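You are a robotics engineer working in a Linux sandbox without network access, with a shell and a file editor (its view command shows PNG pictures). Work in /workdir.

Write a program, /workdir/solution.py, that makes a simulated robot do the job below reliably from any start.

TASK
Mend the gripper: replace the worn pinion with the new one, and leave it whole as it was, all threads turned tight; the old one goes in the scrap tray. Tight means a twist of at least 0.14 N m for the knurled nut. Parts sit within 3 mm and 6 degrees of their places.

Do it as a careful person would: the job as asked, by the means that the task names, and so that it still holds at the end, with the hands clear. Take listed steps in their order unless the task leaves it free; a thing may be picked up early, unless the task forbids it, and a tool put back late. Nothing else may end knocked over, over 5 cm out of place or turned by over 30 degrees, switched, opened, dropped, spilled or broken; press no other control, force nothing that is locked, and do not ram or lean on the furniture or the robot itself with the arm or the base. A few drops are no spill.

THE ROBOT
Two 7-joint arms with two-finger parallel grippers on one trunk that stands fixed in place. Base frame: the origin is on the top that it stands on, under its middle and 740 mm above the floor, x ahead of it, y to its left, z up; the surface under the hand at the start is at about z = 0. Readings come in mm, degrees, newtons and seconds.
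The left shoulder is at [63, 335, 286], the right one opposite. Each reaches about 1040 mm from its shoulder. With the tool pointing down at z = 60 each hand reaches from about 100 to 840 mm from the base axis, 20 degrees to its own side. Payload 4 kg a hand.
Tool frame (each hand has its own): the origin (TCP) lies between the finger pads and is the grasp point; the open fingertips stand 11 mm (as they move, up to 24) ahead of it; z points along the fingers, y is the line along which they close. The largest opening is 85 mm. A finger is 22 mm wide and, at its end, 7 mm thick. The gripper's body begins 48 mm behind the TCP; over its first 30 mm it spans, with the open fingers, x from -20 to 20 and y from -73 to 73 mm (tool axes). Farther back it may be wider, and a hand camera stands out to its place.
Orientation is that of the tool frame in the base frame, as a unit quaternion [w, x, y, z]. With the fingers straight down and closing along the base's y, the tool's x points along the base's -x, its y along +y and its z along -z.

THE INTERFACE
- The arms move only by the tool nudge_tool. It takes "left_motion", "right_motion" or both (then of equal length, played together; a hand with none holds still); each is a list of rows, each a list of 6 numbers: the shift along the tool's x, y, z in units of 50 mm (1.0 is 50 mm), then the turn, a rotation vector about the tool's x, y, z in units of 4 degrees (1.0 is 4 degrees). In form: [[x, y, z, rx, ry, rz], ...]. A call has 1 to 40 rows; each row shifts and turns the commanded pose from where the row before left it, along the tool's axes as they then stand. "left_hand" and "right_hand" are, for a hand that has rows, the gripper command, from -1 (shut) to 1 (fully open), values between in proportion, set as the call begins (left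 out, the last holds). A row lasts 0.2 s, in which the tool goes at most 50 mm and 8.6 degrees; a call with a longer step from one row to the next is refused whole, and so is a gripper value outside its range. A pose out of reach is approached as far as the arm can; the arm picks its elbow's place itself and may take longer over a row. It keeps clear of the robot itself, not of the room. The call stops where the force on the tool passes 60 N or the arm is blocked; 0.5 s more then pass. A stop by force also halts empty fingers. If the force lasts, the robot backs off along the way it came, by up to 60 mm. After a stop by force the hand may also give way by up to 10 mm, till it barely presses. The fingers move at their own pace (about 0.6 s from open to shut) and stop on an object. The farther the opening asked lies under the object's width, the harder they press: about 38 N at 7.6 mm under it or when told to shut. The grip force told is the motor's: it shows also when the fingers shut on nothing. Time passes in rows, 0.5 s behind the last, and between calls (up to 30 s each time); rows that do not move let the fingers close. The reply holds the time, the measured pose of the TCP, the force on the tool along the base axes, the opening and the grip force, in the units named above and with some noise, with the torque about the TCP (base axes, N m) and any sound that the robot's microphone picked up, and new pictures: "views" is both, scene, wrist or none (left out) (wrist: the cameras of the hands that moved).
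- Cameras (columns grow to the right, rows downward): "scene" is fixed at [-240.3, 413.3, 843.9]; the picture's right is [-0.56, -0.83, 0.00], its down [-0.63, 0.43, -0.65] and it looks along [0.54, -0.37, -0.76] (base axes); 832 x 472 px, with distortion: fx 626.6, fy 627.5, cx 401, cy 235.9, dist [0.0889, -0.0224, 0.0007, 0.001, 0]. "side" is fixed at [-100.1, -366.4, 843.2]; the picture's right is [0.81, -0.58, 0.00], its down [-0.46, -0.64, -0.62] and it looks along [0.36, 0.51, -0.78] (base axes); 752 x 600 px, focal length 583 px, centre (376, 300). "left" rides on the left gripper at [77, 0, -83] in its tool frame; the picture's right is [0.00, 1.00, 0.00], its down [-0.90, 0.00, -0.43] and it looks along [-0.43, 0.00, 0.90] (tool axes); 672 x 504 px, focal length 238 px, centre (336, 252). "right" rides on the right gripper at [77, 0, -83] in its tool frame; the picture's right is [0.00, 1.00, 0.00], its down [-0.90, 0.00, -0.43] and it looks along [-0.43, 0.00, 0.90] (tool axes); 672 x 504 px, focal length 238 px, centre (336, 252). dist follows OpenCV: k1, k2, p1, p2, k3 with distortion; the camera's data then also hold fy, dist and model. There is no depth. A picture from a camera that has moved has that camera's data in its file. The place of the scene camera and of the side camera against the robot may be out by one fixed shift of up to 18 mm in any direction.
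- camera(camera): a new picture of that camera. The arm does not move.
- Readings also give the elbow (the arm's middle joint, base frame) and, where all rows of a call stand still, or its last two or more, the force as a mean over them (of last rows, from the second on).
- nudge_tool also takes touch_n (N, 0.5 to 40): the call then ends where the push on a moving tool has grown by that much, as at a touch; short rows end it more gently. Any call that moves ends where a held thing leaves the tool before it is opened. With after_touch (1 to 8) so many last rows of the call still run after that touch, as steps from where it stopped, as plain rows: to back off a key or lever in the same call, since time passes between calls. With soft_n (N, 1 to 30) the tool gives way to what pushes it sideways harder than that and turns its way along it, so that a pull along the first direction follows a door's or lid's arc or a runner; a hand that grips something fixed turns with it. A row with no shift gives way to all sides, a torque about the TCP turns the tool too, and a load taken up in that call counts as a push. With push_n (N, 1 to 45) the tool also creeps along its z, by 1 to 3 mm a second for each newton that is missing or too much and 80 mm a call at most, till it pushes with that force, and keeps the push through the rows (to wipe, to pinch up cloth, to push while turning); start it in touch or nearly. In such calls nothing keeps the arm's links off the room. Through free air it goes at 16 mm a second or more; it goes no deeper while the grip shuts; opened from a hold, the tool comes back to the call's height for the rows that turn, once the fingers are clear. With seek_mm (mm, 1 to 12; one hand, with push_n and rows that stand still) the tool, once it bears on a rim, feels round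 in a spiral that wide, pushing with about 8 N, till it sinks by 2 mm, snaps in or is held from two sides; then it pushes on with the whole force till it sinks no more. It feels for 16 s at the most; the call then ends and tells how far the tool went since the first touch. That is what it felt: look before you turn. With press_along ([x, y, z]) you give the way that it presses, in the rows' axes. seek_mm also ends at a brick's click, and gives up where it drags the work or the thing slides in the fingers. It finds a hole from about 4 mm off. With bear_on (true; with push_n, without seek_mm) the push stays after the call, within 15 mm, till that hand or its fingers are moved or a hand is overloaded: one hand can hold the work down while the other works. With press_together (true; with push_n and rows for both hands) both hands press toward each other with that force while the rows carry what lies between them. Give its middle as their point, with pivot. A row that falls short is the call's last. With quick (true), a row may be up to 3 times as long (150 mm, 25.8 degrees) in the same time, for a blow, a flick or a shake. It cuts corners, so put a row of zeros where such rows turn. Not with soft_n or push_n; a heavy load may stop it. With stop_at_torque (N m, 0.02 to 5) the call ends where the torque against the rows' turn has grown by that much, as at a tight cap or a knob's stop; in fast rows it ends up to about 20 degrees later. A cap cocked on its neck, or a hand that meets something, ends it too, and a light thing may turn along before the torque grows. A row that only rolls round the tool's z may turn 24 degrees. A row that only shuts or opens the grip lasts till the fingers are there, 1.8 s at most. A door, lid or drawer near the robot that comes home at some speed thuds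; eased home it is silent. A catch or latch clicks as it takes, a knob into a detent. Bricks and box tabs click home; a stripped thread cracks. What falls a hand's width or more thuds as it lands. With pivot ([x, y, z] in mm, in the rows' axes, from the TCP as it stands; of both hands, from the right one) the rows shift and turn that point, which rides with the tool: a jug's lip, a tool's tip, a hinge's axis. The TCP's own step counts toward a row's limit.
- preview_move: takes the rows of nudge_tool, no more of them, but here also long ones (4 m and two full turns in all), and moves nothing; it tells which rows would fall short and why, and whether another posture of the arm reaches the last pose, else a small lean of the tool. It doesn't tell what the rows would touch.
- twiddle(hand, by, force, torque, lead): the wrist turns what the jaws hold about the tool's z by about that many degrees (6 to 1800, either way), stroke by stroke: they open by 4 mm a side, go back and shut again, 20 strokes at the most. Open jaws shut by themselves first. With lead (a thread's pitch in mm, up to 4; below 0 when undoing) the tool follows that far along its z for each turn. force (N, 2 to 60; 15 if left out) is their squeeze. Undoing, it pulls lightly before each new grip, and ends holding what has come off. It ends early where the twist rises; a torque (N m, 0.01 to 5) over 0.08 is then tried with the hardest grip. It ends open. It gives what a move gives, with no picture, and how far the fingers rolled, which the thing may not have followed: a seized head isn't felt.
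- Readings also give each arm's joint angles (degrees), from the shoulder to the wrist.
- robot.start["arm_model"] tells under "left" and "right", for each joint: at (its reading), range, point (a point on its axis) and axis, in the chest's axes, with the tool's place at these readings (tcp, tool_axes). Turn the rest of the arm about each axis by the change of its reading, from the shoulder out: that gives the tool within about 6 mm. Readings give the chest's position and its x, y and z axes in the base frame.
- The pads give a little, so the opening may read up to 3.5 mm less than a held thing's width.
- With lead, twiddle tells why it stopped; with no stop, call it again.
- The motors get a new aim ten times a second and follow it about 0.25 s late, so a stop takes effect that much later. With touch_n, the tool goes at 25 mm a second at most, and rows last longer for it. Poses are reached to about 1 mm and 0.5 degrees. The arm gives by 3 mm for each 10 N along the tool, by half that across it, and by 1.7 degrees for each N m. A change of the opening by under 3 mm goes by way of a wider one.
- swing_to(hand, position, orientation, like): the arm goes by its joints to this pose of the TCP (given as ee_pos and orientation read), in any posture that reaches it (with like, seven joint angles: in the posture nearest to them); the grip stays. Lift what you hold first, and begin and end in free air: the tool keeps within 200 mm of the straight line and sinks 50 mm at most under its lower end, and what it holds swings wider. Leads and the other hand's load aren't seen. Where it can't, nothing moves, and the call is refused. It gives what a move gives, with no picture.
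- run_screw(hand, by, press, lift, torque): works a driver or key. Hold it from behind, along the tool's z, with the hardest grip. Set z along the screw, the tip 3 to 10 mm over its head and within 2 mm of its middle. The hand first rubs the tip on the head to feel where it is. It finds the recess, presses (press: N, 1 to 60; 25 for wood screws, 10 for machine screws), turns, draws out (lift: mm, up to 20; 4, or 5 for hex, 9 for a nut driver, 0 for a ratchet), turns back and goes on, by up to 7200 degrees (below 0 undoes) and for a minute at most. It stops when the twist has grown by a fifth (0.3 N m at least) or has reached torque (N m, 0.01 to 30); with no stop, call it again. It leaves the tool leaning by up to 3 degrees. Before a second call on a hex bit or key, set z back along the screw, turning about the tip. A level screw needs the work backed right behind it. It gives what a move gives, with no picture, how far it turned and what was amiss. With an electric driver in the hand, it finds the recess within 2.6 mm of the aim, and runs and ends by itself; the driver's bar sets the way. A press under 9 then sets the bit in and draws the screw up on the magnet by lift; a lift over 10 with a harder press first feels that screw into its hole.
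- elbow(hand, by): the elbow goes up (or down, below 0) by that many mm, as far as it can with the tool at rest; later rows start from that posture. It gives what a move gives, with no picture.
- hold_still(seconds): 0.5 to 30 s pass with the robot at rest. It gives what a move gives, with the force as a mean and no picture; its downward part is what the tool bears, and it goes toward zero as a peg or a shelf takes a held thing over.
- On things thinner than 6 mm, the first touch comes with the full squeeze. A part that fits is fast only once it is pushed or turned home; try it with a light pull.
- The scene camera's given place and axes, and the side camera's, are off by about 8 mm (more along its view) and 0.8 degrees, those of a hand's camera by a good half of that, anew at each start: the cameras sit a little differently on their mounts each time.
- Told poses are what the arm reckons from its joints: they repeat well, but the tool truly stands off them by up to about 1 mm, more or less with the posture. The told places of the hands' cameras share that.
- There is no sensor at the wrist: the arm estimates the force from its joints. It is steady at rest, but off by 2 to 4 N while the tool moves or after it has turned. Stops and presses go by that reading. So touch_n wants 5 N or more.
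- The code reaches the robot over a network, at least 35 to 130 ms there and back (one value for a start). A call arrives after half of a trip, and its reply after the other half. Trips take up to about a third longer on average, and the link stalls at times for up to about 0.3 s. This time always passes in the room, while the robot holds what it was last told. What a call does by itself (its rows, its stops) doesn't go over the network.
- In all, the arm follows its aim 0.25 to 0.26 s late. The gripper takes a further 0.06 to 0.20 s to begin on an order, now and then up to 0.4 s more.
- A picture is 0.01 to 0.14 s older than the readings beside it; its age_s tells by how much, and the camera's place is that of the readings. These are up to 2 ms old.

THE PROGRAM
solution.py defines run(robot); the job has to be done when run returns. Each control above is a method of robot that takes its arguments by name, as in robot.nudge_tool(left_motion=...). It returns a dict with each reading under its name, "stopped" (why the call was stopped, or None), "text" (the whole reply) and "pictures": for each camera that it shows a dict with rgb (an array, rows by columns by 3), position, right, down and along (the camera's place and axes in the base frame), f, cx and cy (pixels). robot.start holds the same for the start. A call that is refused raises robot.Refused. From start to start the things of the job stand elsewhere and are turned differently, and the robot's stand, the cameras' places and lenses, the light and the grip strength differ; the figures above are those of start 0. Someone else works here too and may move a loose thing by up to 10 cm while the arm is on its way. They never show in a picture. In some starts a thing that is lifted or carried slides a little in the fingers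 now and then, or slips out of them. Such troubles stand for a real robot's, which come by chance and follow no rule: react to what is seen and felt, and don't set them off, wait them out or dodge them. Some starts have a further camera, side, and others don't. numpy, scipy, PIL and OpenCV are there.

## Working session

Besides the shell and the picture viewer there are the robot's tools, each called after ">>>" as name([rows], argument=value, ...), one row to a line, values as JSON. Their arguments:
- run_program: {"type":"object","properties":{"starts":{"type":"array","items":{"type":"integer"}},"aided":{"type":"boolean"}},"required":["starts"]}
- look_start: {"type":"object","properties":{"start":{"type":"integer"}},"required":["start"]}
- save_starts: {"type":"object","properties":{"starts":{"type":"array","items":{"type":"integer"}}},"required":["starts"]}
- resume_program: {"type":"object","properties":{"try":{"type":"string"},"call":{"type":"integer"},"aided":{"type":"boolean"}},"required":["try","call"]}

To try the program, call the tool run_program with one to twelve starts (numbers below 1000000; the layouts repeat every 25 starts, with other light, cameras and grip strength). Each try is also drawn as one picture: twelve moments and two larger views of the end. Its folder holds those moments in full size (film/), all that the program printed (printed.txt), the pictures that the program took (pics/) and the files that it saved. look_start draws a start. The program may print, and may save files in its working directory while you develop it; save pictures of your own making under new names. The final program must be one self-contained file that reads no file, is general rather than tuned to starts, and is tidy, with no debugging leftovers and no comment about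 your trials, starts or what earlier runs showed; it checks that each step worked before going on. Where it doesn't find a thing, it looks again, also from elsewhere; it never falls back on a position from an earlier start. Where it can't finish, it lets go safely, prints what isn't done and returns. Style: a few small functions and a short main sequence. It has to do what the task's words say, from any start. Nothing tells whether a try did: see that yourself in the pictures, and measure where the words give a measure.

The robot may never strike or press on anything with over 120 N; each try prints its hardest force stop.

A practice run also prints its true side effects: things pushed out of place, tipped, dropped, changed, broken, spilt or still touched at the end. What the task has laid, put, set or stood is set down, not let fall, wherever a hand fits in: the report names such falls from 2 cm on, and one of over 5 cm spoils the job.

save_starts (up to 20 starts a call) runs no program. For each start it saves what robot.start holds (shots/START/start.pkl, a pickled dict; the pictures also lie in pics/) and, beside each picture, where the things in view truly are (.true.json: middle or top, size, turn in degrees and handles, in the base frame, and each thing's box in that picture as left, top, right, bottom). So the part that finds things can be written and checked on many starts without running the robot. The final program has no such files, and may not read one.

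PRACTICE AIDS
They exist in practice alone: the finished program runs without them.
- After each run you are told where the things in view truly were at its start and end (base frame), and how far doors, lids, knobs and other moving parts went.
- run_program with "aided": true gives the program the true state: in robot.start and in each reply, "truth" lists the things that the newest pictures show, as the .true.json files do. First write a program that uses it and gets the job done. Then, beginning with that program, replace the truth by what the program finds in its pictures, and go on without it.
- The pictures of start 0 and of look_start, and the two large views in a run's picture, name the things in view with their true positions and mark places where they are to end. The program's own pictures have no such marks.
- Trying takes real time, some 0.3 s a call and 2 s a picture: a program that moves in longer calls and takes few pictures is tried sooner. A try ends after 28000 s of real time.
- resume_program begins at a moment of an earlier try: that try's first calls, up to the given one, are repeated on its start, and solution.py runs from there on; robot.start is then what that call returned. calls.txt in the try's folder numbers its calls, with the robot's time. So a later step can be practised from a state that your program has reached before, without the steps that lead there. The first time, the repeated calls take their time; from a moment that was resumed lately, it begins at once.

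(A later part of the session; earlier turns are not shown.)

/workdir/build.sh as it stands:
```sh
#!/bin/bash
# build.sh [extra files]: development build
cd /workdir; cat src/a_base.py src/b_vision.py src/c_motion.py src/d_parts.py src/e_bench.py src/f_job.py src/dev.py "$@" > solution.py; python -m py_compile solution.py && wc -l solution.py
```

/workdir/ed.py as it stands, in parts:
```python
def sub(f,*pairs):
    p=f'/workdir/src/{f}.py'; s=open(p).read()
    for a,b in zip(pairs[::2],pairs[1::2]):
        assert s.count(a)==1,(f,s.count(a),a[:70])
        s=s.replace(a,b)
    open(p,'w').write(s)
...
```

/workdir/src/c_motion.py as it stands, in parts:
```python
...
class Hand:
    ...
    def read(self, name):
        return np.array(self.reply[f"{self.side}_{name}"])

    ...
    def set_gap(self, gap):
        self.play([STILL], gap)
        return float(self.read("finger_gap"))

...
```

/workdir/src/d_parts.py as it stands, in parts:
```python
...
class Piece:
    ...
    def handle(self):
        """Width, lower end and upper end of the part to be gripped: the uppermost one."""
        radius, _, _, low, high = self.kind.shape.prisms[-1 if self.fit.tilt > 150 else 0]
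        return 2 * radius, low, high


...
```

```bash
cd /workdir && cat src/f_job.py
```

```text
# ---------------------------------------------------------------- taking and setting down

def seat_of(bench, piece):
    return Fit(bench.housing.carry(np.array([piece.stud * STUD, 0, piece.kind.seat])), bench.housing.axes)


def is_mounted(bench, piece):
    """Whether the piece stands on its axle or stud, home or not."""
    seat = seat_of(bench, piece).place
    return piece.fit.tilt < 10 and apart(piece.fit.place, seat) < 3 and piece.fit.place[2] > seat[2] - 3


def working_yaw(bench):
    """A yaw at which the fingers pass between the studs and the jaws of the racks."""
    easy = bench.hands["right"].easy_yaw(bench.housing.place)
    return easy + min((wrap(bench.housing.yaw + slant - easy, 180) for slant in (-55, 55)), key=abs)


def square_grasp(kind, place, yaw):
    return pose_at(place + UP * (FINGERTIP - kind.hold), yaw)


def upright_pitch(axis):
    """The pitch of the hand at which this direction of the tool frame points up."""
    return np.degrees(np.arctan2(axis[0], -axis[2]))


def beyond_range(pitch):
    return abs(pitch - np.clip(pitch, *PITCH_RANGE))


def deepest_grip(piece, axes):
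    """Where the fingertips of a hand so turned cover most of the piece's handle, and how much they lack (0 to 3)."""
    fit, (width, low, high) = piece.fit, piece.handle
    core = fit.carry(np.outer(np.linspace(low, high, 7), UP))
    fingers = [(x, side * (width / 2 + 1.5), z) for x in range(-11, 12, 2) for side in (-1, 1) for z in (0, -5, -10, -15)]
    tips = core.mean(axis=0) + np.mgrid[-12:13:2, 0:1, -5:10].reshape(3, -1).T @ axes.T
    points = tips[:, None] + fingers @ axes.T
    blocked = points[..., 2] < piece.hull[:, 2].min() + 1.4
    for margin in (-2, 2):
        blocked |= piece.kind.shape.holds((points - fit.place) @ fit.axes + margin * UP)
    x, _, z = ((core - tips[:, None]) @ axes).T
    lacks = 3 - np.clip(np.minimum(11 - abs(x), -z), 0, 3).mean(axis=0) * ~blocked.any(axis=1)
    best = np.argmin(lacks + 0.02 * abs(x.mean(axis=0)) - 0.001 * z.mean(axis=0))
    return tips[best], lacks[best]


def grasps(piece):
    """Poses that take a loose piece, with costs that favour a deep grip from which it can be stood up."""
    kind, fit, axis = piece.kind, piece.fit, piece.fit.axes[:, 2]
    yaws = YAWS
    if 10 < fit.tilt < 170:
        yaws = bearing_of(axis) + np.array([0, 180])
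    elif kind.period:
        yaws = [fit.yaw + slant + step for slant in (-55, 55) for step in np.arange(0, 360, kind.period)]
    for yaw, pitch in itertools.product(yaws, PITCHES):
        axes = tool_axes(pose_at(fit.place, yaw, pitch))
        (tip, lack), level = deepest_grip(piece, axes), upright_pitch(axis @ axes)
        pose = pose_at(tip - FINGERTIP * axes[:, 2], yaw, pitch)
        misses = sum(np.abs(wrap(pose - miss)).max() < 25 for miss in piece.misses)
        if lack < 2.5:
            yield pose, 5 * lack + 0.3 * abs(level) + beyond_range(level) + 30 * (beyond_range(level) > STEADY) + 25 * misses


def close_on(bench, piece, pose):
    """Go down round the piece and grip it."""
    hand, width = bench.hand, piece.handle[0]
    if hand.feel_to(pose[2], step=4, force=8) > pose[2] + 2.5:
        raise Mishap("the fingers met something on their way down")
    if not -3.5 < hand.set_gap(width - 9) - width < 1.7:
        raise Mishap("the fingers did not close on it")
    axes = tool_axes(pose)
    bench.grip = Fit((piece.fit.place - hand.read("ee_pos")) @ axes * [1, 0, 1], axes.T @ piece.fit.axes)


def is_held(bench):
    hand = bench.hand
    return bench.load and hand.read("finger_force") > 5 and -3.5 < hand.read("finger_gap") - bench.load.handle[0] < 2.2


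def check_grip(bench):
    if not is_held(bench):
        raise Mishap("it is no longer in the fingers")


def lift(bench, piece, by):
    """Raise the gripped piece slowly and make sure that it came along."""
    bench.load, piece.seated = piece, False
    goal = bench.hand.aim[2] + by
    if bench.hand.feel_to(goal, step=4, force=15) < goal - 3:
        bench.load = None
        raise Mishap("it is stuck")
    check_grip(bench)


def let_go(bench):
    """Open the fingers a little and draw them up."""
    hand, bench.load = bench.hand, None
    hand.set_gap(max(hand.read("finger_gap") + 10, 26))
    hand.move([raised(hand.aim, min(45, max(0, 330 - hand.aim[2])))], step=15)


def take_out(bench, piece):
    """Lift a piece off the axle or the studs."""
    pose = bench.hand.unwound(square_grasp(piece.kind, piece.fit.place, working_yaw(bench)))
    if not bench.travel(pose, piece.kind.width + 9, hover=piece.kind.hold + 12):
        raise Trouble("the housing is out of reach")
    close_on(bench, piece, pose)
    lift(bench, piece, piece.kind.lead + 6)


def pick_up(bench, piece):
    options = list(grasps(piece))
    for hand in bench.hands_for(piece.middle) if options else ():
        bench.use(hand)
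        poses, costs = zip(*options)
        pose = bench.reach(poses, piece.handle[0] + 14, hover=26, costs=np.array(costs), target=piece)
        if pose is not None:
            piece.misses.append(pose)
            close_on(bench, piece, pose)
            piece.misses.clear()
            return lift(bench, piece, 20)
    raise Mishap("the hands cannot get at it")


def take(bench, piece):
    """Get a piece into the hand, off the housing or from wherever it lies."""
    if not piece.seated:
        locate(bench, piece)
    if is_mounted(bench, piece):
        bench.use(bench.hands["right"])
        (unscrew if piece.kind is NUT else take_out)(bench, piece)
    else:
        pick_up(bench, piece)


def take_squarely(bench, piece):
    """Get a piece into the right hand, upright and from straight above; if need be, stand it somewhere better first."""
    for _ in range(5):
        take(bench, piece)
        if bench.hand.side == "right" and abs(bench.hand.aim[4]) < 3 and piece.fit.tilt < 1:
            return
        put_aside(bench)
    raise Mishap("it does not stand up")


def held_at(bench):
    pose = bench.hand.pose()
    return Fit(pose[:3] + tool_axes(pose) @ bench.grip.place, tool_axes(pose) @ bench.grip.axes)


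def placings(bench, point, leans):
    """Poses that set the piece in the hand on the point: upright, or else on its side and handy for the next grasp."""
    yaws, pitch = YAWS, upright_pitch(bench.grip.axes[:, 2])
    if beyond_range(pitch) > STEADY:
        next_grasps = [pose_at(point + 28 * UP, yaw, np.clip(pitch, *PITCH_RANGE)) for yaw in YAWS]
        yaws = [pose[3] for pose in bench.ranked(bench.hand, next_grasps, 36)[:6]] or YAWS
        pitch -= np.copysign(90, pitch)
    poses = np.array([pose_at(point, yaw, np.clip(pitch, *PITCH_RANGE) + lean) for yaw in yaws for lean in leans])
    hull, fingers = (points @ tool_axes(poses).mT for points in
                     (bench.grip.carry(bench.load.kind.shape.hull), hand_points(bench.load.handle[0])[0]))
    poses[:, :3] -= np.c_[hull[..., :2].mean(axis=1), np.hstack([hull, fingers])[..., 2].min(axis=1)]
    return poses


def set_down(bench, points, leans=(0,)):
    """Set the piece in the hand on the first of these points that it reaches."""
    hand, piece = bench.hand, bench.load
    for point in points:
        pose = bench.reach(placings(bench, point, leans), hover=18)
        if pose is not None:
            break
    else:
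        raise Mishap("there is no place to set it down")
    check_grip(bench)
    reached = hand.feel_to(pose[2] - 6, force=5)
    note("set_down", piece.name, point, reached - pose[2])
    if reached > pose[2] + 9:
        bench.ground.bare[apart(bench.ground.points, point) < 20] = False
        raise Mishap("something is in the way")
    piece.fit = Fit(point + UP * piece.kind.height, turn(UP * held_at(bench).yaw))
    let_go(bench)
    if not seen_at(bench, piece, piece.fit, within=5):
        locate(bench, piece)


def free_spots(bench, radius):
    """Bare places on the mat that the right hand reaches well, the roomiest and nearest to the housing first."""
    points, heights = bench.ground.points, bench.heights()
    room = ndimage.distance_transform_edt(heights == 0) * Ground.CELL
    headroom = ndimage.distance_transform_edt(heights < 100) * Ground.CELL
    headroom = np.minimum(headroom, apart(points, bench.hands["left"].base) - 70)
    stretch = apart(points, bench.hands["right"].base)
    merit = (np.minimum(room - radius, 35) + 0.3 * np.minimum(headroom, 110) + 0.2 * np.minimum(points[..., 0], 120)
             - 0.05 * apart(points, bench.housing.place))
    merit[(room < radius + 5) | (stretch < 280) | (stretch > 620)] = -np.inf
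    for _ in range(20):
        spot = points[np.unravel_index(np.argmax(merit), merit.shape)]
        if np.isfinite(merit.max()):
            yield spot
        merit[apart(points, spot) < 50] = -np.inf


def put_aside(bench):
    set_down(bench, free_spots(bench, bench.load.kind.radius))


def free_hand(bench):
    """After a mishap: set down what the hand still holds, or keep in mind where it was lost, and draw back."""
    for _ in range(2):
        with contextlib.suppress(Mishap):
            if is_held(bench):
                return put_aside(bench)
    if is_held(bench):
        bench.hand.feel_to(FINGERTIP)
    if bench.load:
        lost, piece = held_at(bench), bench.load
        below = bench.heights(without=piece)[bench.ground.cell(lost.place)]
        z = piece.kind.height + 0.6 * below * (below > Ground.CLUTTER)
        piece.fit = Fit(at_height(lost.place, z), turn(UP * lost.yaw))
    let_go(bench)


# ---------------------------------------------------------------- fitting and screwing

def slide_on(bench, piece, yaw, short=0.0):
    """Lower the piece in the hand on to its axle or stud until it stands `short` above its seat."""
    hand, seat, hover = bench.hand, seat_of(bench, piece), piece.kind.lead - short + 6
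    pose = hand.unwound(pose_at(seat.place + short * UP, yaw))
    pose[:3] -= tool_axes(pose) @ bench.grip.place
    if not bench.travel(pose, hover=hover):
        raise Trouble("the housing is out of reach")
    check_grip(bench)
    note("in_hand", seen_at(bench, piece, held_at(bench), 3))
    hand.feel_to(pose[2] - 3)
    note("slide_on", piece.name, pose, hand.aim[2] - pose[2])
    if hand.aim[2] > pose[2] + 1.5:
        hand.play([STILL] * 3, push_n=7, seek_mm=3)
        hand.aim = hand.pose()
    for twist in (7, -7, 14) if piece.kind is NEW_PINION else ():
        if 6 < hand.aim[2] - pose[2] < 14:  # its teeth stand on those of the racks
            hand.move([raised(hand.aim, 3), raised(pose, 14) + [0, 0, 0, twist, 0, 0]])
            hand.feel_to(pose[2] - 3)
    check_grip(bench)
    if hand.aim[2] > pose[2] + 1.8:
        hand.move([raised(hand.aim, pose[2] + hover + 4 - hand.aim[2])], step=5)
        raise Mishap("it does not go on")
    piece.fit = seat


def confirm_seated(bench, piece):
    seat = seat_of(bench, piece)
    if not seen_at(bench, piece, seat, within=1.6):
        locate(bench, piece)
        if np.abs(piece.fit.place - seat.place).max() > 2.2 or piece.fit.tilt > 6:
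            raise Mishap("it does not sit home")
    piece.fit, piece.seated = seat, True


def stroke(hand, by, squeeze):
    """Grip the nut and roll the wrist."""
    if abs(hand.set_gap(NUT.width - squeeze) - NUT.width) > 3:
        raise Mishap("it is not between the fingers")
    hand.move([hand.aim + [0, 0, 0, by, 0, 0]])


def wind_back(hand, pose):
    hand.set_gap(NUT.width + 8)
    hand.move([hand.aim + [0, 0, 0, pose[3] - hand.aim[3], 0, 0], pose])


def comes_free(hand):
    """Pull a little at the gripped nut: the arm gives if the thread still holds."""
    start, aim = hand.read("ee_pos")[2], hand.aim
    hand.play(rows_between(aim, raised(aim, 5), 1.7) + [STILL])
    hand.aim = raised(aim, 5)
    note("pull", hand.read("ee_pos")[2] - start, hand.read("force"))
    if hand.read("ee_pos")[2] > start + 3:
        return True
    hand.move([aim])
    return False


def unscrew(bench, nut):
    """Turn a nut off its stud, stroke by stroke, and lift it."""
    hand, undone = bench.hand, np.clip(nut.fit.place[2] - NUT.seat, 0, THREAD)
    pose = square_grasp(NUT, nut.fit.place, hand.easy_yaw(nut.fit.place))
    if not bench.travel(pose, NUT.width + 10, hover=NUT.hold + 10):
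        raise Trouble("the housing is out of reach")
    pose[3] -= STROKE / 2
    hand.move([raised(pose, NUT.hold + 10)])
    close_on(bench, nut, pose)
    for turns in undone + np.arange(1, 16) * STROKE / 360:
        stroke(hand, STROKE, 9)
        if turns > THREAD and comes_free(hand):
            return lift(bench, nut, 10)
        wind_back(hand, raised(pose, min(turns, THREAD) - undone))
    raise Mishap("it does not come off")


def run_down(hand, seat):
    """Turn the nut that has been set on its stud down with a light grip, then tighten it."""
    start = square_grasp(NUT, seat.place + (THREAD - 0.3) * UP, hand.easy_yaw(seat.place) + STROKE / 2)
    hand.move([raised(start, -1.2) - [0, 0, 0, STROKE / 2, 0, 0]])
    stroke(hand, -STROKE / 2, 9)
    for turns in (np.arange(8) + 0.5) * STROKE / 360:
        wind_back(hand, raised(start, -turns))
        stroke(hand, -STROKE, 4)
    wind_back(hand, square_grasp(NUT, seat.place + UP, hand.easy_yaw(seat.place)))
    for _ in range(2):
        hand.reply = hand.robot.twiddle(hand=hand.side, by=900, lead=1.0, torque=TIGHTENING)
        hand.aim = hand.pose()
        if "torque" in (hand.reply["stopped"] or ""):
            return
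    raise Mishap("it does not come tight")


# ---------------------------------------------------------------- the job

def fetch(bench, piece):
    """Find the spare part, and bring it near if it is not well within the right hand's reach."""
    locate(bench, piece)
    if bench.hand.side == "left" or apart(piece.fit.place, bench.hands["right"].base) > 620:
        pick_up(bench, piece)
        put_aside(bench)


def take_off(bench, piece):
    """Park a piece on the mat, unless it has already come to lie there."""
    if not piece.seated:
        locate(bench, piece)
    if bench.heights(without=piece)[bench.ground.cell(piece.middle)] > 0:
        take(bench, piece)
        put_aside(bench)


def scrap(bench, piece):
    tray = find_tray(bench)
    take_squarely(bench, piece)
    outward = heading(bearing_of(tray - bench.hand.base))
    set_down(bench, [at_height(tray, 4) + 18 * outward], leans=(0, -7, -14, -21))
    around = at_height(piece.middle, 4) + 18 * np.array([heading(yaw) for yaw in YAWS])
    view = bench.views[-1]
    note("in_tray", [view.sample(view.coloured(colour), around).mean() for colour in ("mat", "red")])
    if view.sample(view.coloured("mat"), around).mean() > 0.15 or apart(piece.middle, tray) > 60:
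        raise Mishap("it is not in the tray")


def fit_in(bench, piece):
    """Put a piece on the axle, its teeth or holes in line, and see that it is home."""
    take_squarely(bench, piece)
    yaw = working_yaw(bench)
    if piece.kind.period:
        lead = held_at(bench).yaw - bench.hand.pose()[3]
        ideal = yaw if piece.kind is NEW_PINION else bench.hand.easy_yaw(bench.housing.place)
        yaw = ideal + wrap(bench.housing.yaw - lead - ideal, piece.kind.period)
    slide_on(bench, piece, yaw)
    let_go(bench)
    confirm_seated(bench, piece)


def screw_on(bench, nut):
    take_squarely(bench, nut)
    seat = seat_of(bench, nut)
    slide_on(bench, nut, bench.hand.easy_yaw(seat.place), short=THREAD - 0.3)
    bench.load = None
    run_down(bench.hand, seat)
    let_go(bench)
    confirm_seated(bench, nut)


def persist(bench, step, piece):
    """Do a step; after a mishap, look where the piece is now and begin the step again."""
    for _ in range(6):
        try:
            return step(bench, piece)
        except (Mishap, bench.robot.Refused) as mishap:
            print(f"The {piece.name}: {mishap}.")
            note("MISHAP", piece.name, mishap)
            piece.seated = False
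            with contextlib.suppress(Mishap, bench.robot.Refused):
                free_hand(bench)
    raise Trouble(f"the {piece.name} gives trouble again and again")


def run(robot):
    bench = Bench(robot)
    nuts = [Piece("first nut", NUT, stud=-1), Piece("second nut", NUT, stud=1)]
    bridge, bearing = Piece("bridge", BRIDGE), Piece("bearing", BEARING)
    worn, new = Piece("worn pinion", WORN_PINION), Piece("new pinion", NEW_PINION)
    bench.pieces = [*nuts, bridge, bearing, worn, new]
    steps = [(fetch, new), *((take_off, piece) for piece in (*nuts, bridge, bearing)), (scrap, worn),
             *((fit_in, piece) for piece in (new, bearing, bridge)), *((screw_on, nut) for nut in nuts)]
    try:
        survey(bench)
        for piece in (*nuts, bridge, bearing, worn):
            piece.fit, piece.seated = seat_of(bench, piece), True
        while steps:
            persist(bench, *steps[0])
            steps.pop(0)
    except (Trouble, robot.Refused) as trouble:
        undone = ", ".join(f"{step.__name__.replace('_', ' ')} the {piece.name}" for step, piece in steps)
        print(f"Stopped, because {trouble}. Not done: {undone}.")
        with contextlib.suppress(Trouble, robot.Refused):
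            free_hand(bench)
    with contextlib.suppress(Trouble, robot.Refused):
        bench.travel(bench.hand.home())
```

```bash
cd /workdir && cat src/dev.py; cat tr.sh; cat ed.py; cat t_grasp.py; cat moves.py; cat t_show.py; cat t_lib.py
```

```text
# ======== development wrapper (not part of the final program) ========
import pickle as _pickle, time as _time, traceback as _tb
_trace = open('trace.txt', 'w')
_log = []
def note(*a):
    _trace.write('   # ' + ' '.join(str(np.round(x, 2).tolist()) if isinstance(x, (np.ndarray, float, np.floating)) else str(x) for x in a) + '\n'); _trace.flush()
class _Spy:
    def __init__(self, robot):
        self._r = robot; self.start = robot.start; self.Refused = robot.Refused; self._n = 0; self._t0 = _time.time(); self._late = False; self._seen = {}; self.last = robot.start; self.truth = []
    def __getattr__(self, name):
        f = getattr(self._r, name)
        def call(**k):
            self._n += 1
            if _time.time() - self._t0 > 2100 and not self._late:
                self._late = True; raise KeyError('WATCHDOG')
            side = k.get('hand') or k.get('camera') or ('left' if 'left_motion' in k else 'right')
            try:
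                r = f(**k)
            except self.Refused as e:
                _trace.write(f'{self._n} {name} REFUSED {e}\n'); raise
            opts = {a: (round(b, 2) if isinstance(b, float) else b) for a, b in k.items() if not a.endswith('motion') and a not in ('hand', 'camera', 'orientation', 'like')}
            s = f"{self._n} {name[:5]} {side[0]}{len(k.get(side + '_motion', []))} {opts or ''} "
            if name == 'preview_move':
                s += r['text'][:150].replace('\n', ' ')
            elif f'{side}_ee_pos' in r:
                self.last = r
                ax = Rotation.from_quat(np.roll(r[f'{side}_orientation'], -1)).as_matrix()
                e = Rotation.from_matrix(ax * [-1, 1, -1]).as_euler('ZYX', degrees=True)
                s += f"t{r['clock']} {r[side + '_ee_pos']} {np.round(e, 1).tolist()} F{r[side + '_force']} Mz{r[side + '_moment'][2]} g{r[side + '_finger_gap']}/{r[side + '_finger_force']} J{np.round(r[side + '_joint angles']).astype(int).tolist()}"
                if r.get('stopped'): s += ' STOP ' + r['stopped'][:110]
                s += ' '.join(' !' + l[:160] for l in r['text'].split('\n') if l and not l.startswith(('left', 'right', 'chest', 'clock', 'stopped', 'pic')))
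                for t in r.get('truth', []):
                    if 'centre' in t and t['name'] in ('pinion', 'worn pinion', 'ball bearing', 'bearing bridge', 'knurled nut') and r[side + '_finger_force'] > 4:
                        rel = ax.T @ (np.array(t['centre']) - r[side + '_ee_pos'])
                        if np.linalg.norm(rel - [0, 0, 22]) < 12: s += f" <{t['name']} rel{np.round(rel, 1).tolist()} tilt{t['tilt']}>"
            if r.get('truth'): self.truth = r['truth']
            _log.append((self._n, name, k, {a: b for a, b in r.items() if a != 'pictures'}, {c: {a: b for a, b in p.items() if a != 'rgb'} for c, p in r.get('pictures', {}).items()}))
            _trace.write(s.replace(', ', ',') + '\n'); _trace.flush()
            return r
        return call
_run = run
def run(robot):
    t0 = _time.time(); spy = _Spy(robot)
    try:
        (experiment if 'experiment' in globals() else _run)(spy)
    except Exception:
        print(_tb.format_exc()[-900:])
    import resource; print('real', round(_time.time() - t0), 'sim', spy.last['clock'], 'calls', spy._n, 'MB', resource.getrusage(resource.RUSAGE_SELF).ru_maxrss // 1024)
    _pickle.dump(_log, open('log.pkl', 'wb'))
_NAMES = {'first nut': 'knurled nut', 'second nut': 'knurled nut', 'nut': 'knurled nut', 'bridge': 'bearing bridge', 'bearing': 'ball bearing', 'worn pinion': 'worn pinion', 'new pinion': 'pinion'}
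def truth_of(bench, piece, fit):
    ts = [t for t in bench.robot.truth if t['name'] == _NAMES[piece.name] and 'centre' in t]
    if not ts: return ''
    t = min(ts, key=lambda t: apart(t['centre'], fit.place))
    return f"TRUE {t['centre']} yaw {t['yaw']} tilt {t['tilt']}"
def restore(robot, run, fitted=()):
    """Rebuild the bench's state for a resumed try."""
    import json, re
    robot.start = dict(robot.start)
    robot.start.setdefault('arm_model', {s: {'point': [[60, y * 330, -128.3], [63, y * 334.5, 0]]} for s, y in (('left', 1), ('right', -1))})
    bench = Bench(robot)
    line = [l for l in open(f'/workdir/runs/{run}/trace.txt') if '# calibration' in l][0]
    c = np.array(json.loads(line[line.index('['):line.index(']') + 1]))
    bench.hand.mount[:] = c[:6]; bench.hand.calibrated = True
    bench.housing = Fit(at_height(c[6:8], 0), turn(UP * c[8]))
    bench.hand.move([raised(bench.hand.aim, max(0, 325 - bench.hand.aim[2]))])
    things = {}
    for l in LOOKOUTS[:3]:
        bench.look_out(*l)
        for t in robot.truth:
            if 'centre' in t: things[t['name'], tuple(np.round(np.array(t['centre'][:2]) / 8))] = t
    kinds = {'nut': NUT, 'bridge': BRIDGE, 'bearing': BEARING, 'worn pinion': WORN_PINION, 'new pinion': NEW_PINION}
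    for name, kind in kinds.items():
        for (n, _), t in things.items():
            if n == _NAMES[name]:
                fit = Fit(np.array(t['centre']) + UP * kind.height / 2, turn(UP * (t['yaw'] + 90)))
                bench.pieces.append(Piece(name, kind, (-1, 1)[len(bench.pieces) % 2] * (kind is NUT), fit, t['centre'][2] > 30))
    return bench
def true_place(bench, piece, near):
    ts = [t for t in bench.robot.truth if t['name'] == _NAMES[piece.name] and 'centre' in t]
    return min(ts, key=lambda t: apart(t['centre'], near)) if ts else None
#!/bin/bash
# tr.sh run from to : compact trace
awk -v a=$2 -v b=$3 '$1+0>0{n=$1} n>=a&&n<=b' /workdir/runs/$1/trace.txt | grep -v " camer \| previ .*every row" | sed -e 's/ Mz[-0-9.]*//' -e "s/'right_hand'/rh/; s/'left_hand'/lh/; s/'touch_n'/tn/; s/; the commanded pose.*one//; s/ nudge//" | ( [ -z "$J" ] && sed -e 's/ J\[[^]]*\]//' || cat ) | cut -c1-${W:-210}
def sub(f,*pairs):
    p=f'/workdir/src/{f}.py'; s=open(p).read()
    for a,b in zip(pairs[::2],pairs[1::2]):
        assert s.count(a)==1,(f,s.count(a),a[:70])
        s=s.replace(a,b)
    open(p,'w').write(s)
def between(f,a,b,new):
    p=f'/workdir/src/{f}.py'; s=open(p).read()
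    assert s.count(a)==1,(f,s.count(a),a)
    i=s.index(a); j=s.index(b,i+1) if b else len(s)
    open(p,'w').write(s[:i]+new+s[j:])
from t_lib import *
for name,kind in dict(nut=NUT,pinion=NEW_PINION,bearing=BEARING,bridge=BRIDGE).items():
    for tilt in kind.rests:
        f=Fit(np.zeros(3),turn([0,tilt,0])); f.place[2]=-f.carry(kind.shape.hull)[:,2].min()
        p=Piece(name,kind,fit=f); t0=time.time()
        g=list(grasps(p)); y0=g[0][0][3]
        print(name,tilt,len(g),'%.1fs'%(time.time()-t0))
        for pose,c in [x for x in g if (x[0][3]==y0 or 10<tilt<170)]:
            A=tool_axes(pose); tip=pose[:3]+23*A[:,2]; l=(tip-f.place)@f.axes
            print(f'  y{pose[3]:.0f}p{pose[4]:.0f}:c{c:.0f} d{-l[2]:.1f} z{tip[2]:.1f} k{deepest_grip(p,A)[1]:.1f}',end='')
        print()
"""moves.py RUN: when did things move while not in the hand"""
import pickle,sys,glob,numpy as np
log=pickle.load(open(f'runs/{sys.argv[1]}'+'/log.pkl','rb'))
seen={}
for n,name,k,r,p in log:
    if not p: continue
    for t in r.get('truth',[]):
        if 'centre' in t and t['name'] in ('pinion','worn pinion','ball bearing','bearing bridge','knurled nut','finger rack','leaflet','gripper housing'):
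            L=seen.setdefault(t['name'],[])
            c=np.array(t['centre'])
            m=[e for e in L if np.linalg.norm(e[0]-c)<2.5]
            if m: m[-1][2]=n
            else: L.append([c,n,n,t['tilt']])
for k,L in seen.items():
    print(k,' | '.join(f"{c.astype(int).tolist()} t{t} {a}-{b}" for c,a,b,t in L))
"""t_show.py run:call:x,y,z ..."""
from t_lib import *
ims=[]
for a in sys.argv[1:]:
    r,n,p=a.split(':'); v=view_of(load_run(r),int(n)); c=v.project(np.array(eval(p),float))
    im=np.clip(v.rgb*1.6,0,255).astype(np.uint8)[:,:,::-1].copy()
    im[v.own & ~ndimage.binary_erosion(v.own)]=(0,255,255)
    cv2.circle(im,(int(c.real),int(c.imag)),35,(255,0,255),1); cv2.putText(im,a,(4,16),0,0.5,(0,255,255),1)
    ims.append(im)
while len(ims)%2: ims.append(ims[0]*0)
cv2.imwrite('v/m.png',np.vstack([np.hstack(ims[i:i+2]) for i in range(0,len(ims),2)]))
import pickle,time,sys,glob,os,re,json
for _f in ('a_base','b_vision','c_motion','d_parts','e_bench','f_job'): exec(open(f'/workdir/src/{_f}.py').read())
from mont import mont
np.set_printoptions(suppress=True,linewidth=160,precision=2)
def note(*a): pass
def load_run(run):
    """dict: my call number -> (picture dict, reply)"""
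    d=f'/workdir/runs/{run}'
    log=pickle.load(open(d+'/log.pkl','rb'))
    fs=[f for f in sorted(glob.glob(d+'/pics/*.png'),key=lambda f:int(os.path.basename(f).split('_')[0])) if not os.path.basename(f).startswith('000')]
    calls=[(n,r,p) for n,name,k,r,p in log if p]
    fs=fs[len(fs)-len(calls):]
    out={}
    for (n,r,p),f in zip(calls,fs):
        side=list(p)[0]; out[n]=(dict(p[side],file=f,side=side),r)
    mounts={}
    side='right'
    for l in open(d+'/trace.txt'):
        m=re.match(r'\d+ \w+ ([lr])',l)
        if m: side={'l':'left','r':'right'}[m.group(1)]
        if '# calibration' in l: mounts[side]=np.array(json.loads(l[l.index('['):l.index(']')+1]))
    return out,mounts
def view_of(run,n):
    out,mounts=run
    p=dict(out[n][0]); p['rgb']=cv2.imread(p['file'])[:,:,::-1].copy()
    return View(p,mounts.get(p['side'],np.zeros(6))[:6].copy(),out[n][1].get(p['side']+'_finger_gap',70))
def draw(view,shape,fit,w=40,s=5,label=None,dots=True):
    c=view.project(fit.place); u,v=int(c.real),int(c.imag)
    im=cv2.resize(cv2.getRectSubPix(np.clip(view.rgb*1.4,0,255).astype(np.uint8)[:,:,::-1].copy(),(2*w+1,2*w+1),(u,v)),None,fx=s,fy=s,interpolation=cv2.INTER_CUBIC)
    if dots:
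        p,t=shape.edges(fit,view.camera()[0])
        for q in view.project(fit.place+p@fit.axes.T):
            cv2.circle(im,(int(round((q.real-u+w+.5)*s-.5)),int(round((q.imag-v+w+.5)*s-.5))),1,(255,0,255),-1)
    if label: cv2.putText(im,str(label),(4,16),0,0.5,(0,255,255),1)
    return im
```

```bash
cd /workdir && python - <<'E'
from ed import *
sub('d_parts','''        radius, _, _, low, high = self.kind.shape.prisms[-1 if self.fit.tilt > 150 else 0]
        return 2 * radius, low, high
''','''        sine, cosine = np.sin(np.radians(self.fit.tilt)), np.cos(np.radians(self.fit.tilt))
        parts = [(2 * radius, low, high) for radius, _, _, low, high in self.kind.shape.prisms]
        return max(parts, key=lambda part: sine * part[0] / 2 + max(cosine * part[1], cosine * part[2]))
''')
sub('f_job','if not -3.5 < hand.set_gap(width - 9) - width < 1.7:','if not -4 < hand.set_gap(width - 9) - width < 1.7:',
 'and -3.5 < hand.read("finger_gap")','and -4 < hand.read("finger_gap")')
E
python t_grasp.py; ./build.sh
```

```text
nut 0 240 1.2s
  y0p0:c0 d15.0 z15.0 k0.0  y0p-10:c3 d14.9 z15.1 k0.0  y0p10:c3 d14.9 z15.1 k0.0  y0p-20:c6 d14.5 z15.5 k0.0  y0p20:c6 d14.5 z15.5 k0.0  y0p-30:c9 d13.8 z16.2 k0.0  y0p30:c9 d13.8 z16.2 k0.0  y0p40:c12 d12.1 z17.9 k0.0  y0p50:c15 d10.5 z19.5 k0.0  y0p58:c17 d9.7 z20.3 k0.0
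nut 78 20 0.1s
  y0p0:c99 d7.0 z6.9 k0.0  y0p-10:c112 d6.1 z8.0 k0.0  y0p10:c86 d8.2 z6.0 k0.0  y0p-20:c125 d5.4 z8.1 k0.0  y0p20:c73 d9.7 z5.3 k0.0  y0p-30:c138 d4.5 z7.6 k0.0  y0p30:c61 d14.3 z7.0 k0.1  y0p40:c18 d14.0 z9.1 k0.1  y0p50:c9 d14.9 z9.8 k0.0  y0p58:c6 d16.5 z12.2 k0.0  y180p0:c71 d7.0 z6.9 k0.0  y180p-10:c28 d8.2 z6.0 k0.0  y180p10:c84 d6.1 z8.0 k0.0  y180p-20:c17 d9.7 z5.3 k0.0  y180p20:c97 d5.4 z8.1 k0.0  y180p-30:c15 d14.3 z7.0 k0.1  y180p30:c110 d4.5 z7.6 k0.0  y180p40:c123 d1.4 z8.6 k0.0  y180p50:c137 d-1.5 z10.5 k0.1  y180p58:c147 d-2.5 z11.1 k0.0
nut 90 20 0.1s
  y0p0:c115 d6.0 z7.9 k0.0  y0p-10:c128 d5.1 z6.0 k0.0  y0p10:c102 d6.9 z6.0 k0.0  y0p-20:c141 d3.9 z5.3 k0.0  y0p20:c89 d8.1 z5.3 k0.0  y0p-30:c155 d1.8 z7.6 k0.1  y0p30:c77 d10.2 z7.6 k0.1  y0p40:c64 d12.9 z8.9 k0.2  y0p50:c21 d13.2 z10.1 k0.2  y0p58:c11 d16.8 z11.2 k0.2  y180p0:c87 d6.0 z7.9 k0.0  y180p-10:c74 d6.9 z6.0 k0.0  y180p10:c100 d5.1 z6.0 k0.0  y180p-20:c31 d8.1 z5.3 k0.0  y180p20:c113 d3.9 z5.3 k0.0  y180p-30:c19 d10.2 z7.6 k0.1  y180p30:c127 d1.8 z7.6 k0.1  y180p40:c140 d-0.9 z8.9 k0.2  y180p50:c153 d-1.2 z10.1 k0.2  y180p58:c163 d-4.8 z11.2 k0.2
nut 180 240 1.2s
  y0p0:c236 d14.0 z14.0 k0.7  y0p-10:c195 d16.1 z16.1 k0.8  y0p10:c223 d16.1 z16.1 k0.8  y0p-20:c183 d17.7 z17.7 k1.0  y0p20:c211 d17.7 z17.7 k1.0  y0p-30:c170 d19.7 z19.7 k0.9  y0p30:c198 d19.7 z19.7 k0.9  y0p40:c184 d21.0 z21.0 k0.8  y0p50:c171 d22.4 z22.4 k0.8  y0p58:c161 d23.4 z23.4 k0.9
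pinion 0 240 1.3s
  y-55p0:c6 d9.4 z12.6 k1.1  y-55p-10:c9 d8.0 z14.0 k1.1  y-55p10:c9 d8.0 z14.0 k1.1  y-55p-20:c13 d6.2 z15.8 k1.4  y-55p20:c13 d6.2 z15.8 k1.4  y-55p-30:c16 d4.1 z17.9 k1.4  y-55p30:c16 d4.1 z17.9 k1.4  y-55p40:c19 d2.8 z19.2 k1.3  y-55p50:c22 d1.6 z20.4 k1.3  y-55p58:c24 d0.7 z21.3 k1.3
pinion 90 20 0.1s
  y0p0:c115 d17.0 z10.5 k0.0  y0p-10:c128 d16.3 z9.6 k0.0  y0p10:c102 d17.7 z9.6 k0.0  y0p-20:c141 d15.3 z8.8 k0.0  y0p20:c89 d18.7 z8.8 k0.0  y0p-30:c154 d14.0 z8.3 k0.0  y0p30:c76 d20.0 z8.3 k0.0  y0p40:c63 d20.9 z8.9 k0.0  y0p50:c20 d23.6 z10.5 k0.0  y0p58:c10 d24.8 z11.0 k0.0  y180p0:c87 d17.0 z10.5 k0.0  y180p-10:c74 d17.7 z9.6 k0.0  y180p10:c100 d16.3 z9.6 k0.0  y180p-20:c31 d18.7 z8.8 k0.0  y180p20:c113 d15.3 z8.8 k0.0  y180p-30:c18 d20.0 z8.3 k0.0  y180p30:c126 d14.0 z8.3 k0.0  y180p40:c139 d13.1 z8.9 k0.0  y180p50:c152 d10.4 z10.5 k0.0  y180p58:c162 d9.2 z11.0 k0.0
pinion 116 20 0.1s
  y0p0:c149 d14.4 z8.3 k0.0  y0p-10:c162 d13.5 z8.4 k0.0  y0p10:c136 d15.6 z9.4 k0.0  y0p-20:c175 d12.0 z7.7 k0.0  y0p20:c123 d16.6 z10.6 k0.0  y0p-30:c188 d10.4 z7.4 k0.0  y0p30:c110 d17.3 z10.9 k0.0  y0p40:c97 d18.2 z10.5 k0.0  y0p50:c84 d19.4 z10.5 k0.0  y0p58:c73 d20.2 z11.1 k0.0  y180p0:c121 d14.4 z8.3 k0.0  y180p-10:c108 d15.6 z9.4 k0.0  y180p10:c134 d13.5 z8.4 k0.0  y180p-20:c95 d16.6 z10.6 k0.0  y180p20:c147 d12.0 z7.7 k0.0  y180p-30:c82 d17.3 z10.9 k0.0  y180p30:c160 d10.4 z7.4 k0.0  y180p40:c173 d8.9 z9.5 k0.0  y180p50:c186 d8.8 z10.7 k0.0  y180p58:c196 d8.8 z11.8 k0.0
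pinion 180 240 1.6s
  y125p0:c204 d9.0 z8.2 k0.0  y125p-10:c191 d9.1 z8.3 k0.0  y125p10:c219 d9.1 z8.3 k0.0  y125p-20:c178 d9.5 z8.7 k0.0  y125p20:c206 d9.5 z8.7 k0.0  y125p-30:c165 d10.1 z9.3 k0.0  y125p30:c193 d10.1 z9.3 k0.0  y125p40:c180 d11.6 z10.8 k0.0  y125p50:c167 d12.5 z11.7 k0.0  y125p58:c157 d13.8 z13.0 k0.0
bearing 0 240 1.5s
  y0p0:c7 d5.5 z1.5 k1.3  y0p-10:c11 d3.4 z3.6 k1.7  y0p10:c11 d3.4 z3.6 k1.7  y0p-20:c15 d1.7 z5.3 k1.7  y0p20:c15 d1.7 z5.3 k1.7  y0p-30:c19 d-0.6 z7.6 k1.9  y0p30:c19 d-0.6 z7.6 k1.9  y0p40:c21 d-2.2 z9.2 k1.8  y0p50:c24 d-2.9 z9.9 k1.7  y0p58:c26 d-3.9 z10.9 k1.7
bearing 90 20 0.1s
  y0p0:c115 d3.5 z8.0 k0.0  y0p-10:c128 d2.8 z7.1 k0.0  y0p10:c102 d4.2 z7.1 k0.0  y0p-20:c141 d1.8 z6.3 k0.0  y0p20:c89 d5.2 z6.3 k0.0  y0p-30:c154 d-0.7 z7.7 k0.0  y0p30:c76 d7.7 z7.7 k0.0  y0p40:c63 d10.4 z9.0 k0.0  y0p50:c20 d10.7 z10.2 k0.0  y0p58:c10 d10.7 z11.2 k0.0  y180p0:c87 d3.5 z8.0 k0.0  y180p-10:c74 d4.2 z7.1 k0.0  y180p10:c100 d2.8 z7.1 k0.0  y180p-20:c31 d5.2 z6.3 k0.0  y180p20:c113 d1.8 z6.3 k0.0  y180p-30:c18 d7.7 z7.7 k0.0  y180p30:c126 d-0.7 z7.7 k0.0  y180p40:c139 d-3.4 z9.0 k0.0  y180p50:c152 d-3.7 z10.2 k0.0  y180p58:c162 d-3.7 z11.2 k0.0
bridge 0 40 0.3s
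  y-55p0:c6 d9.5 z8.5 k1.1  y-55p-10:c9 d8.1 z9.9 k1.1  y-55p10:c9 d8.1 z9.9 k1.1  y-55p-20:c13 d6.3 z11.7 k1.4  y-55p20:c13 d6.3 z11.7 k1.4  y-55p-30:c16 d4.2 z13.8 k1.4  y-55p30:c16 d4.2 z13.8 k1.4  y-55p40:c19 d2.9 z15.1 k1.3  y-55p50:c22 d1.7 z16.3 k1.3  y-55p58:c26 d-0.9 z18.9 k1.6
1350 solution.py
```

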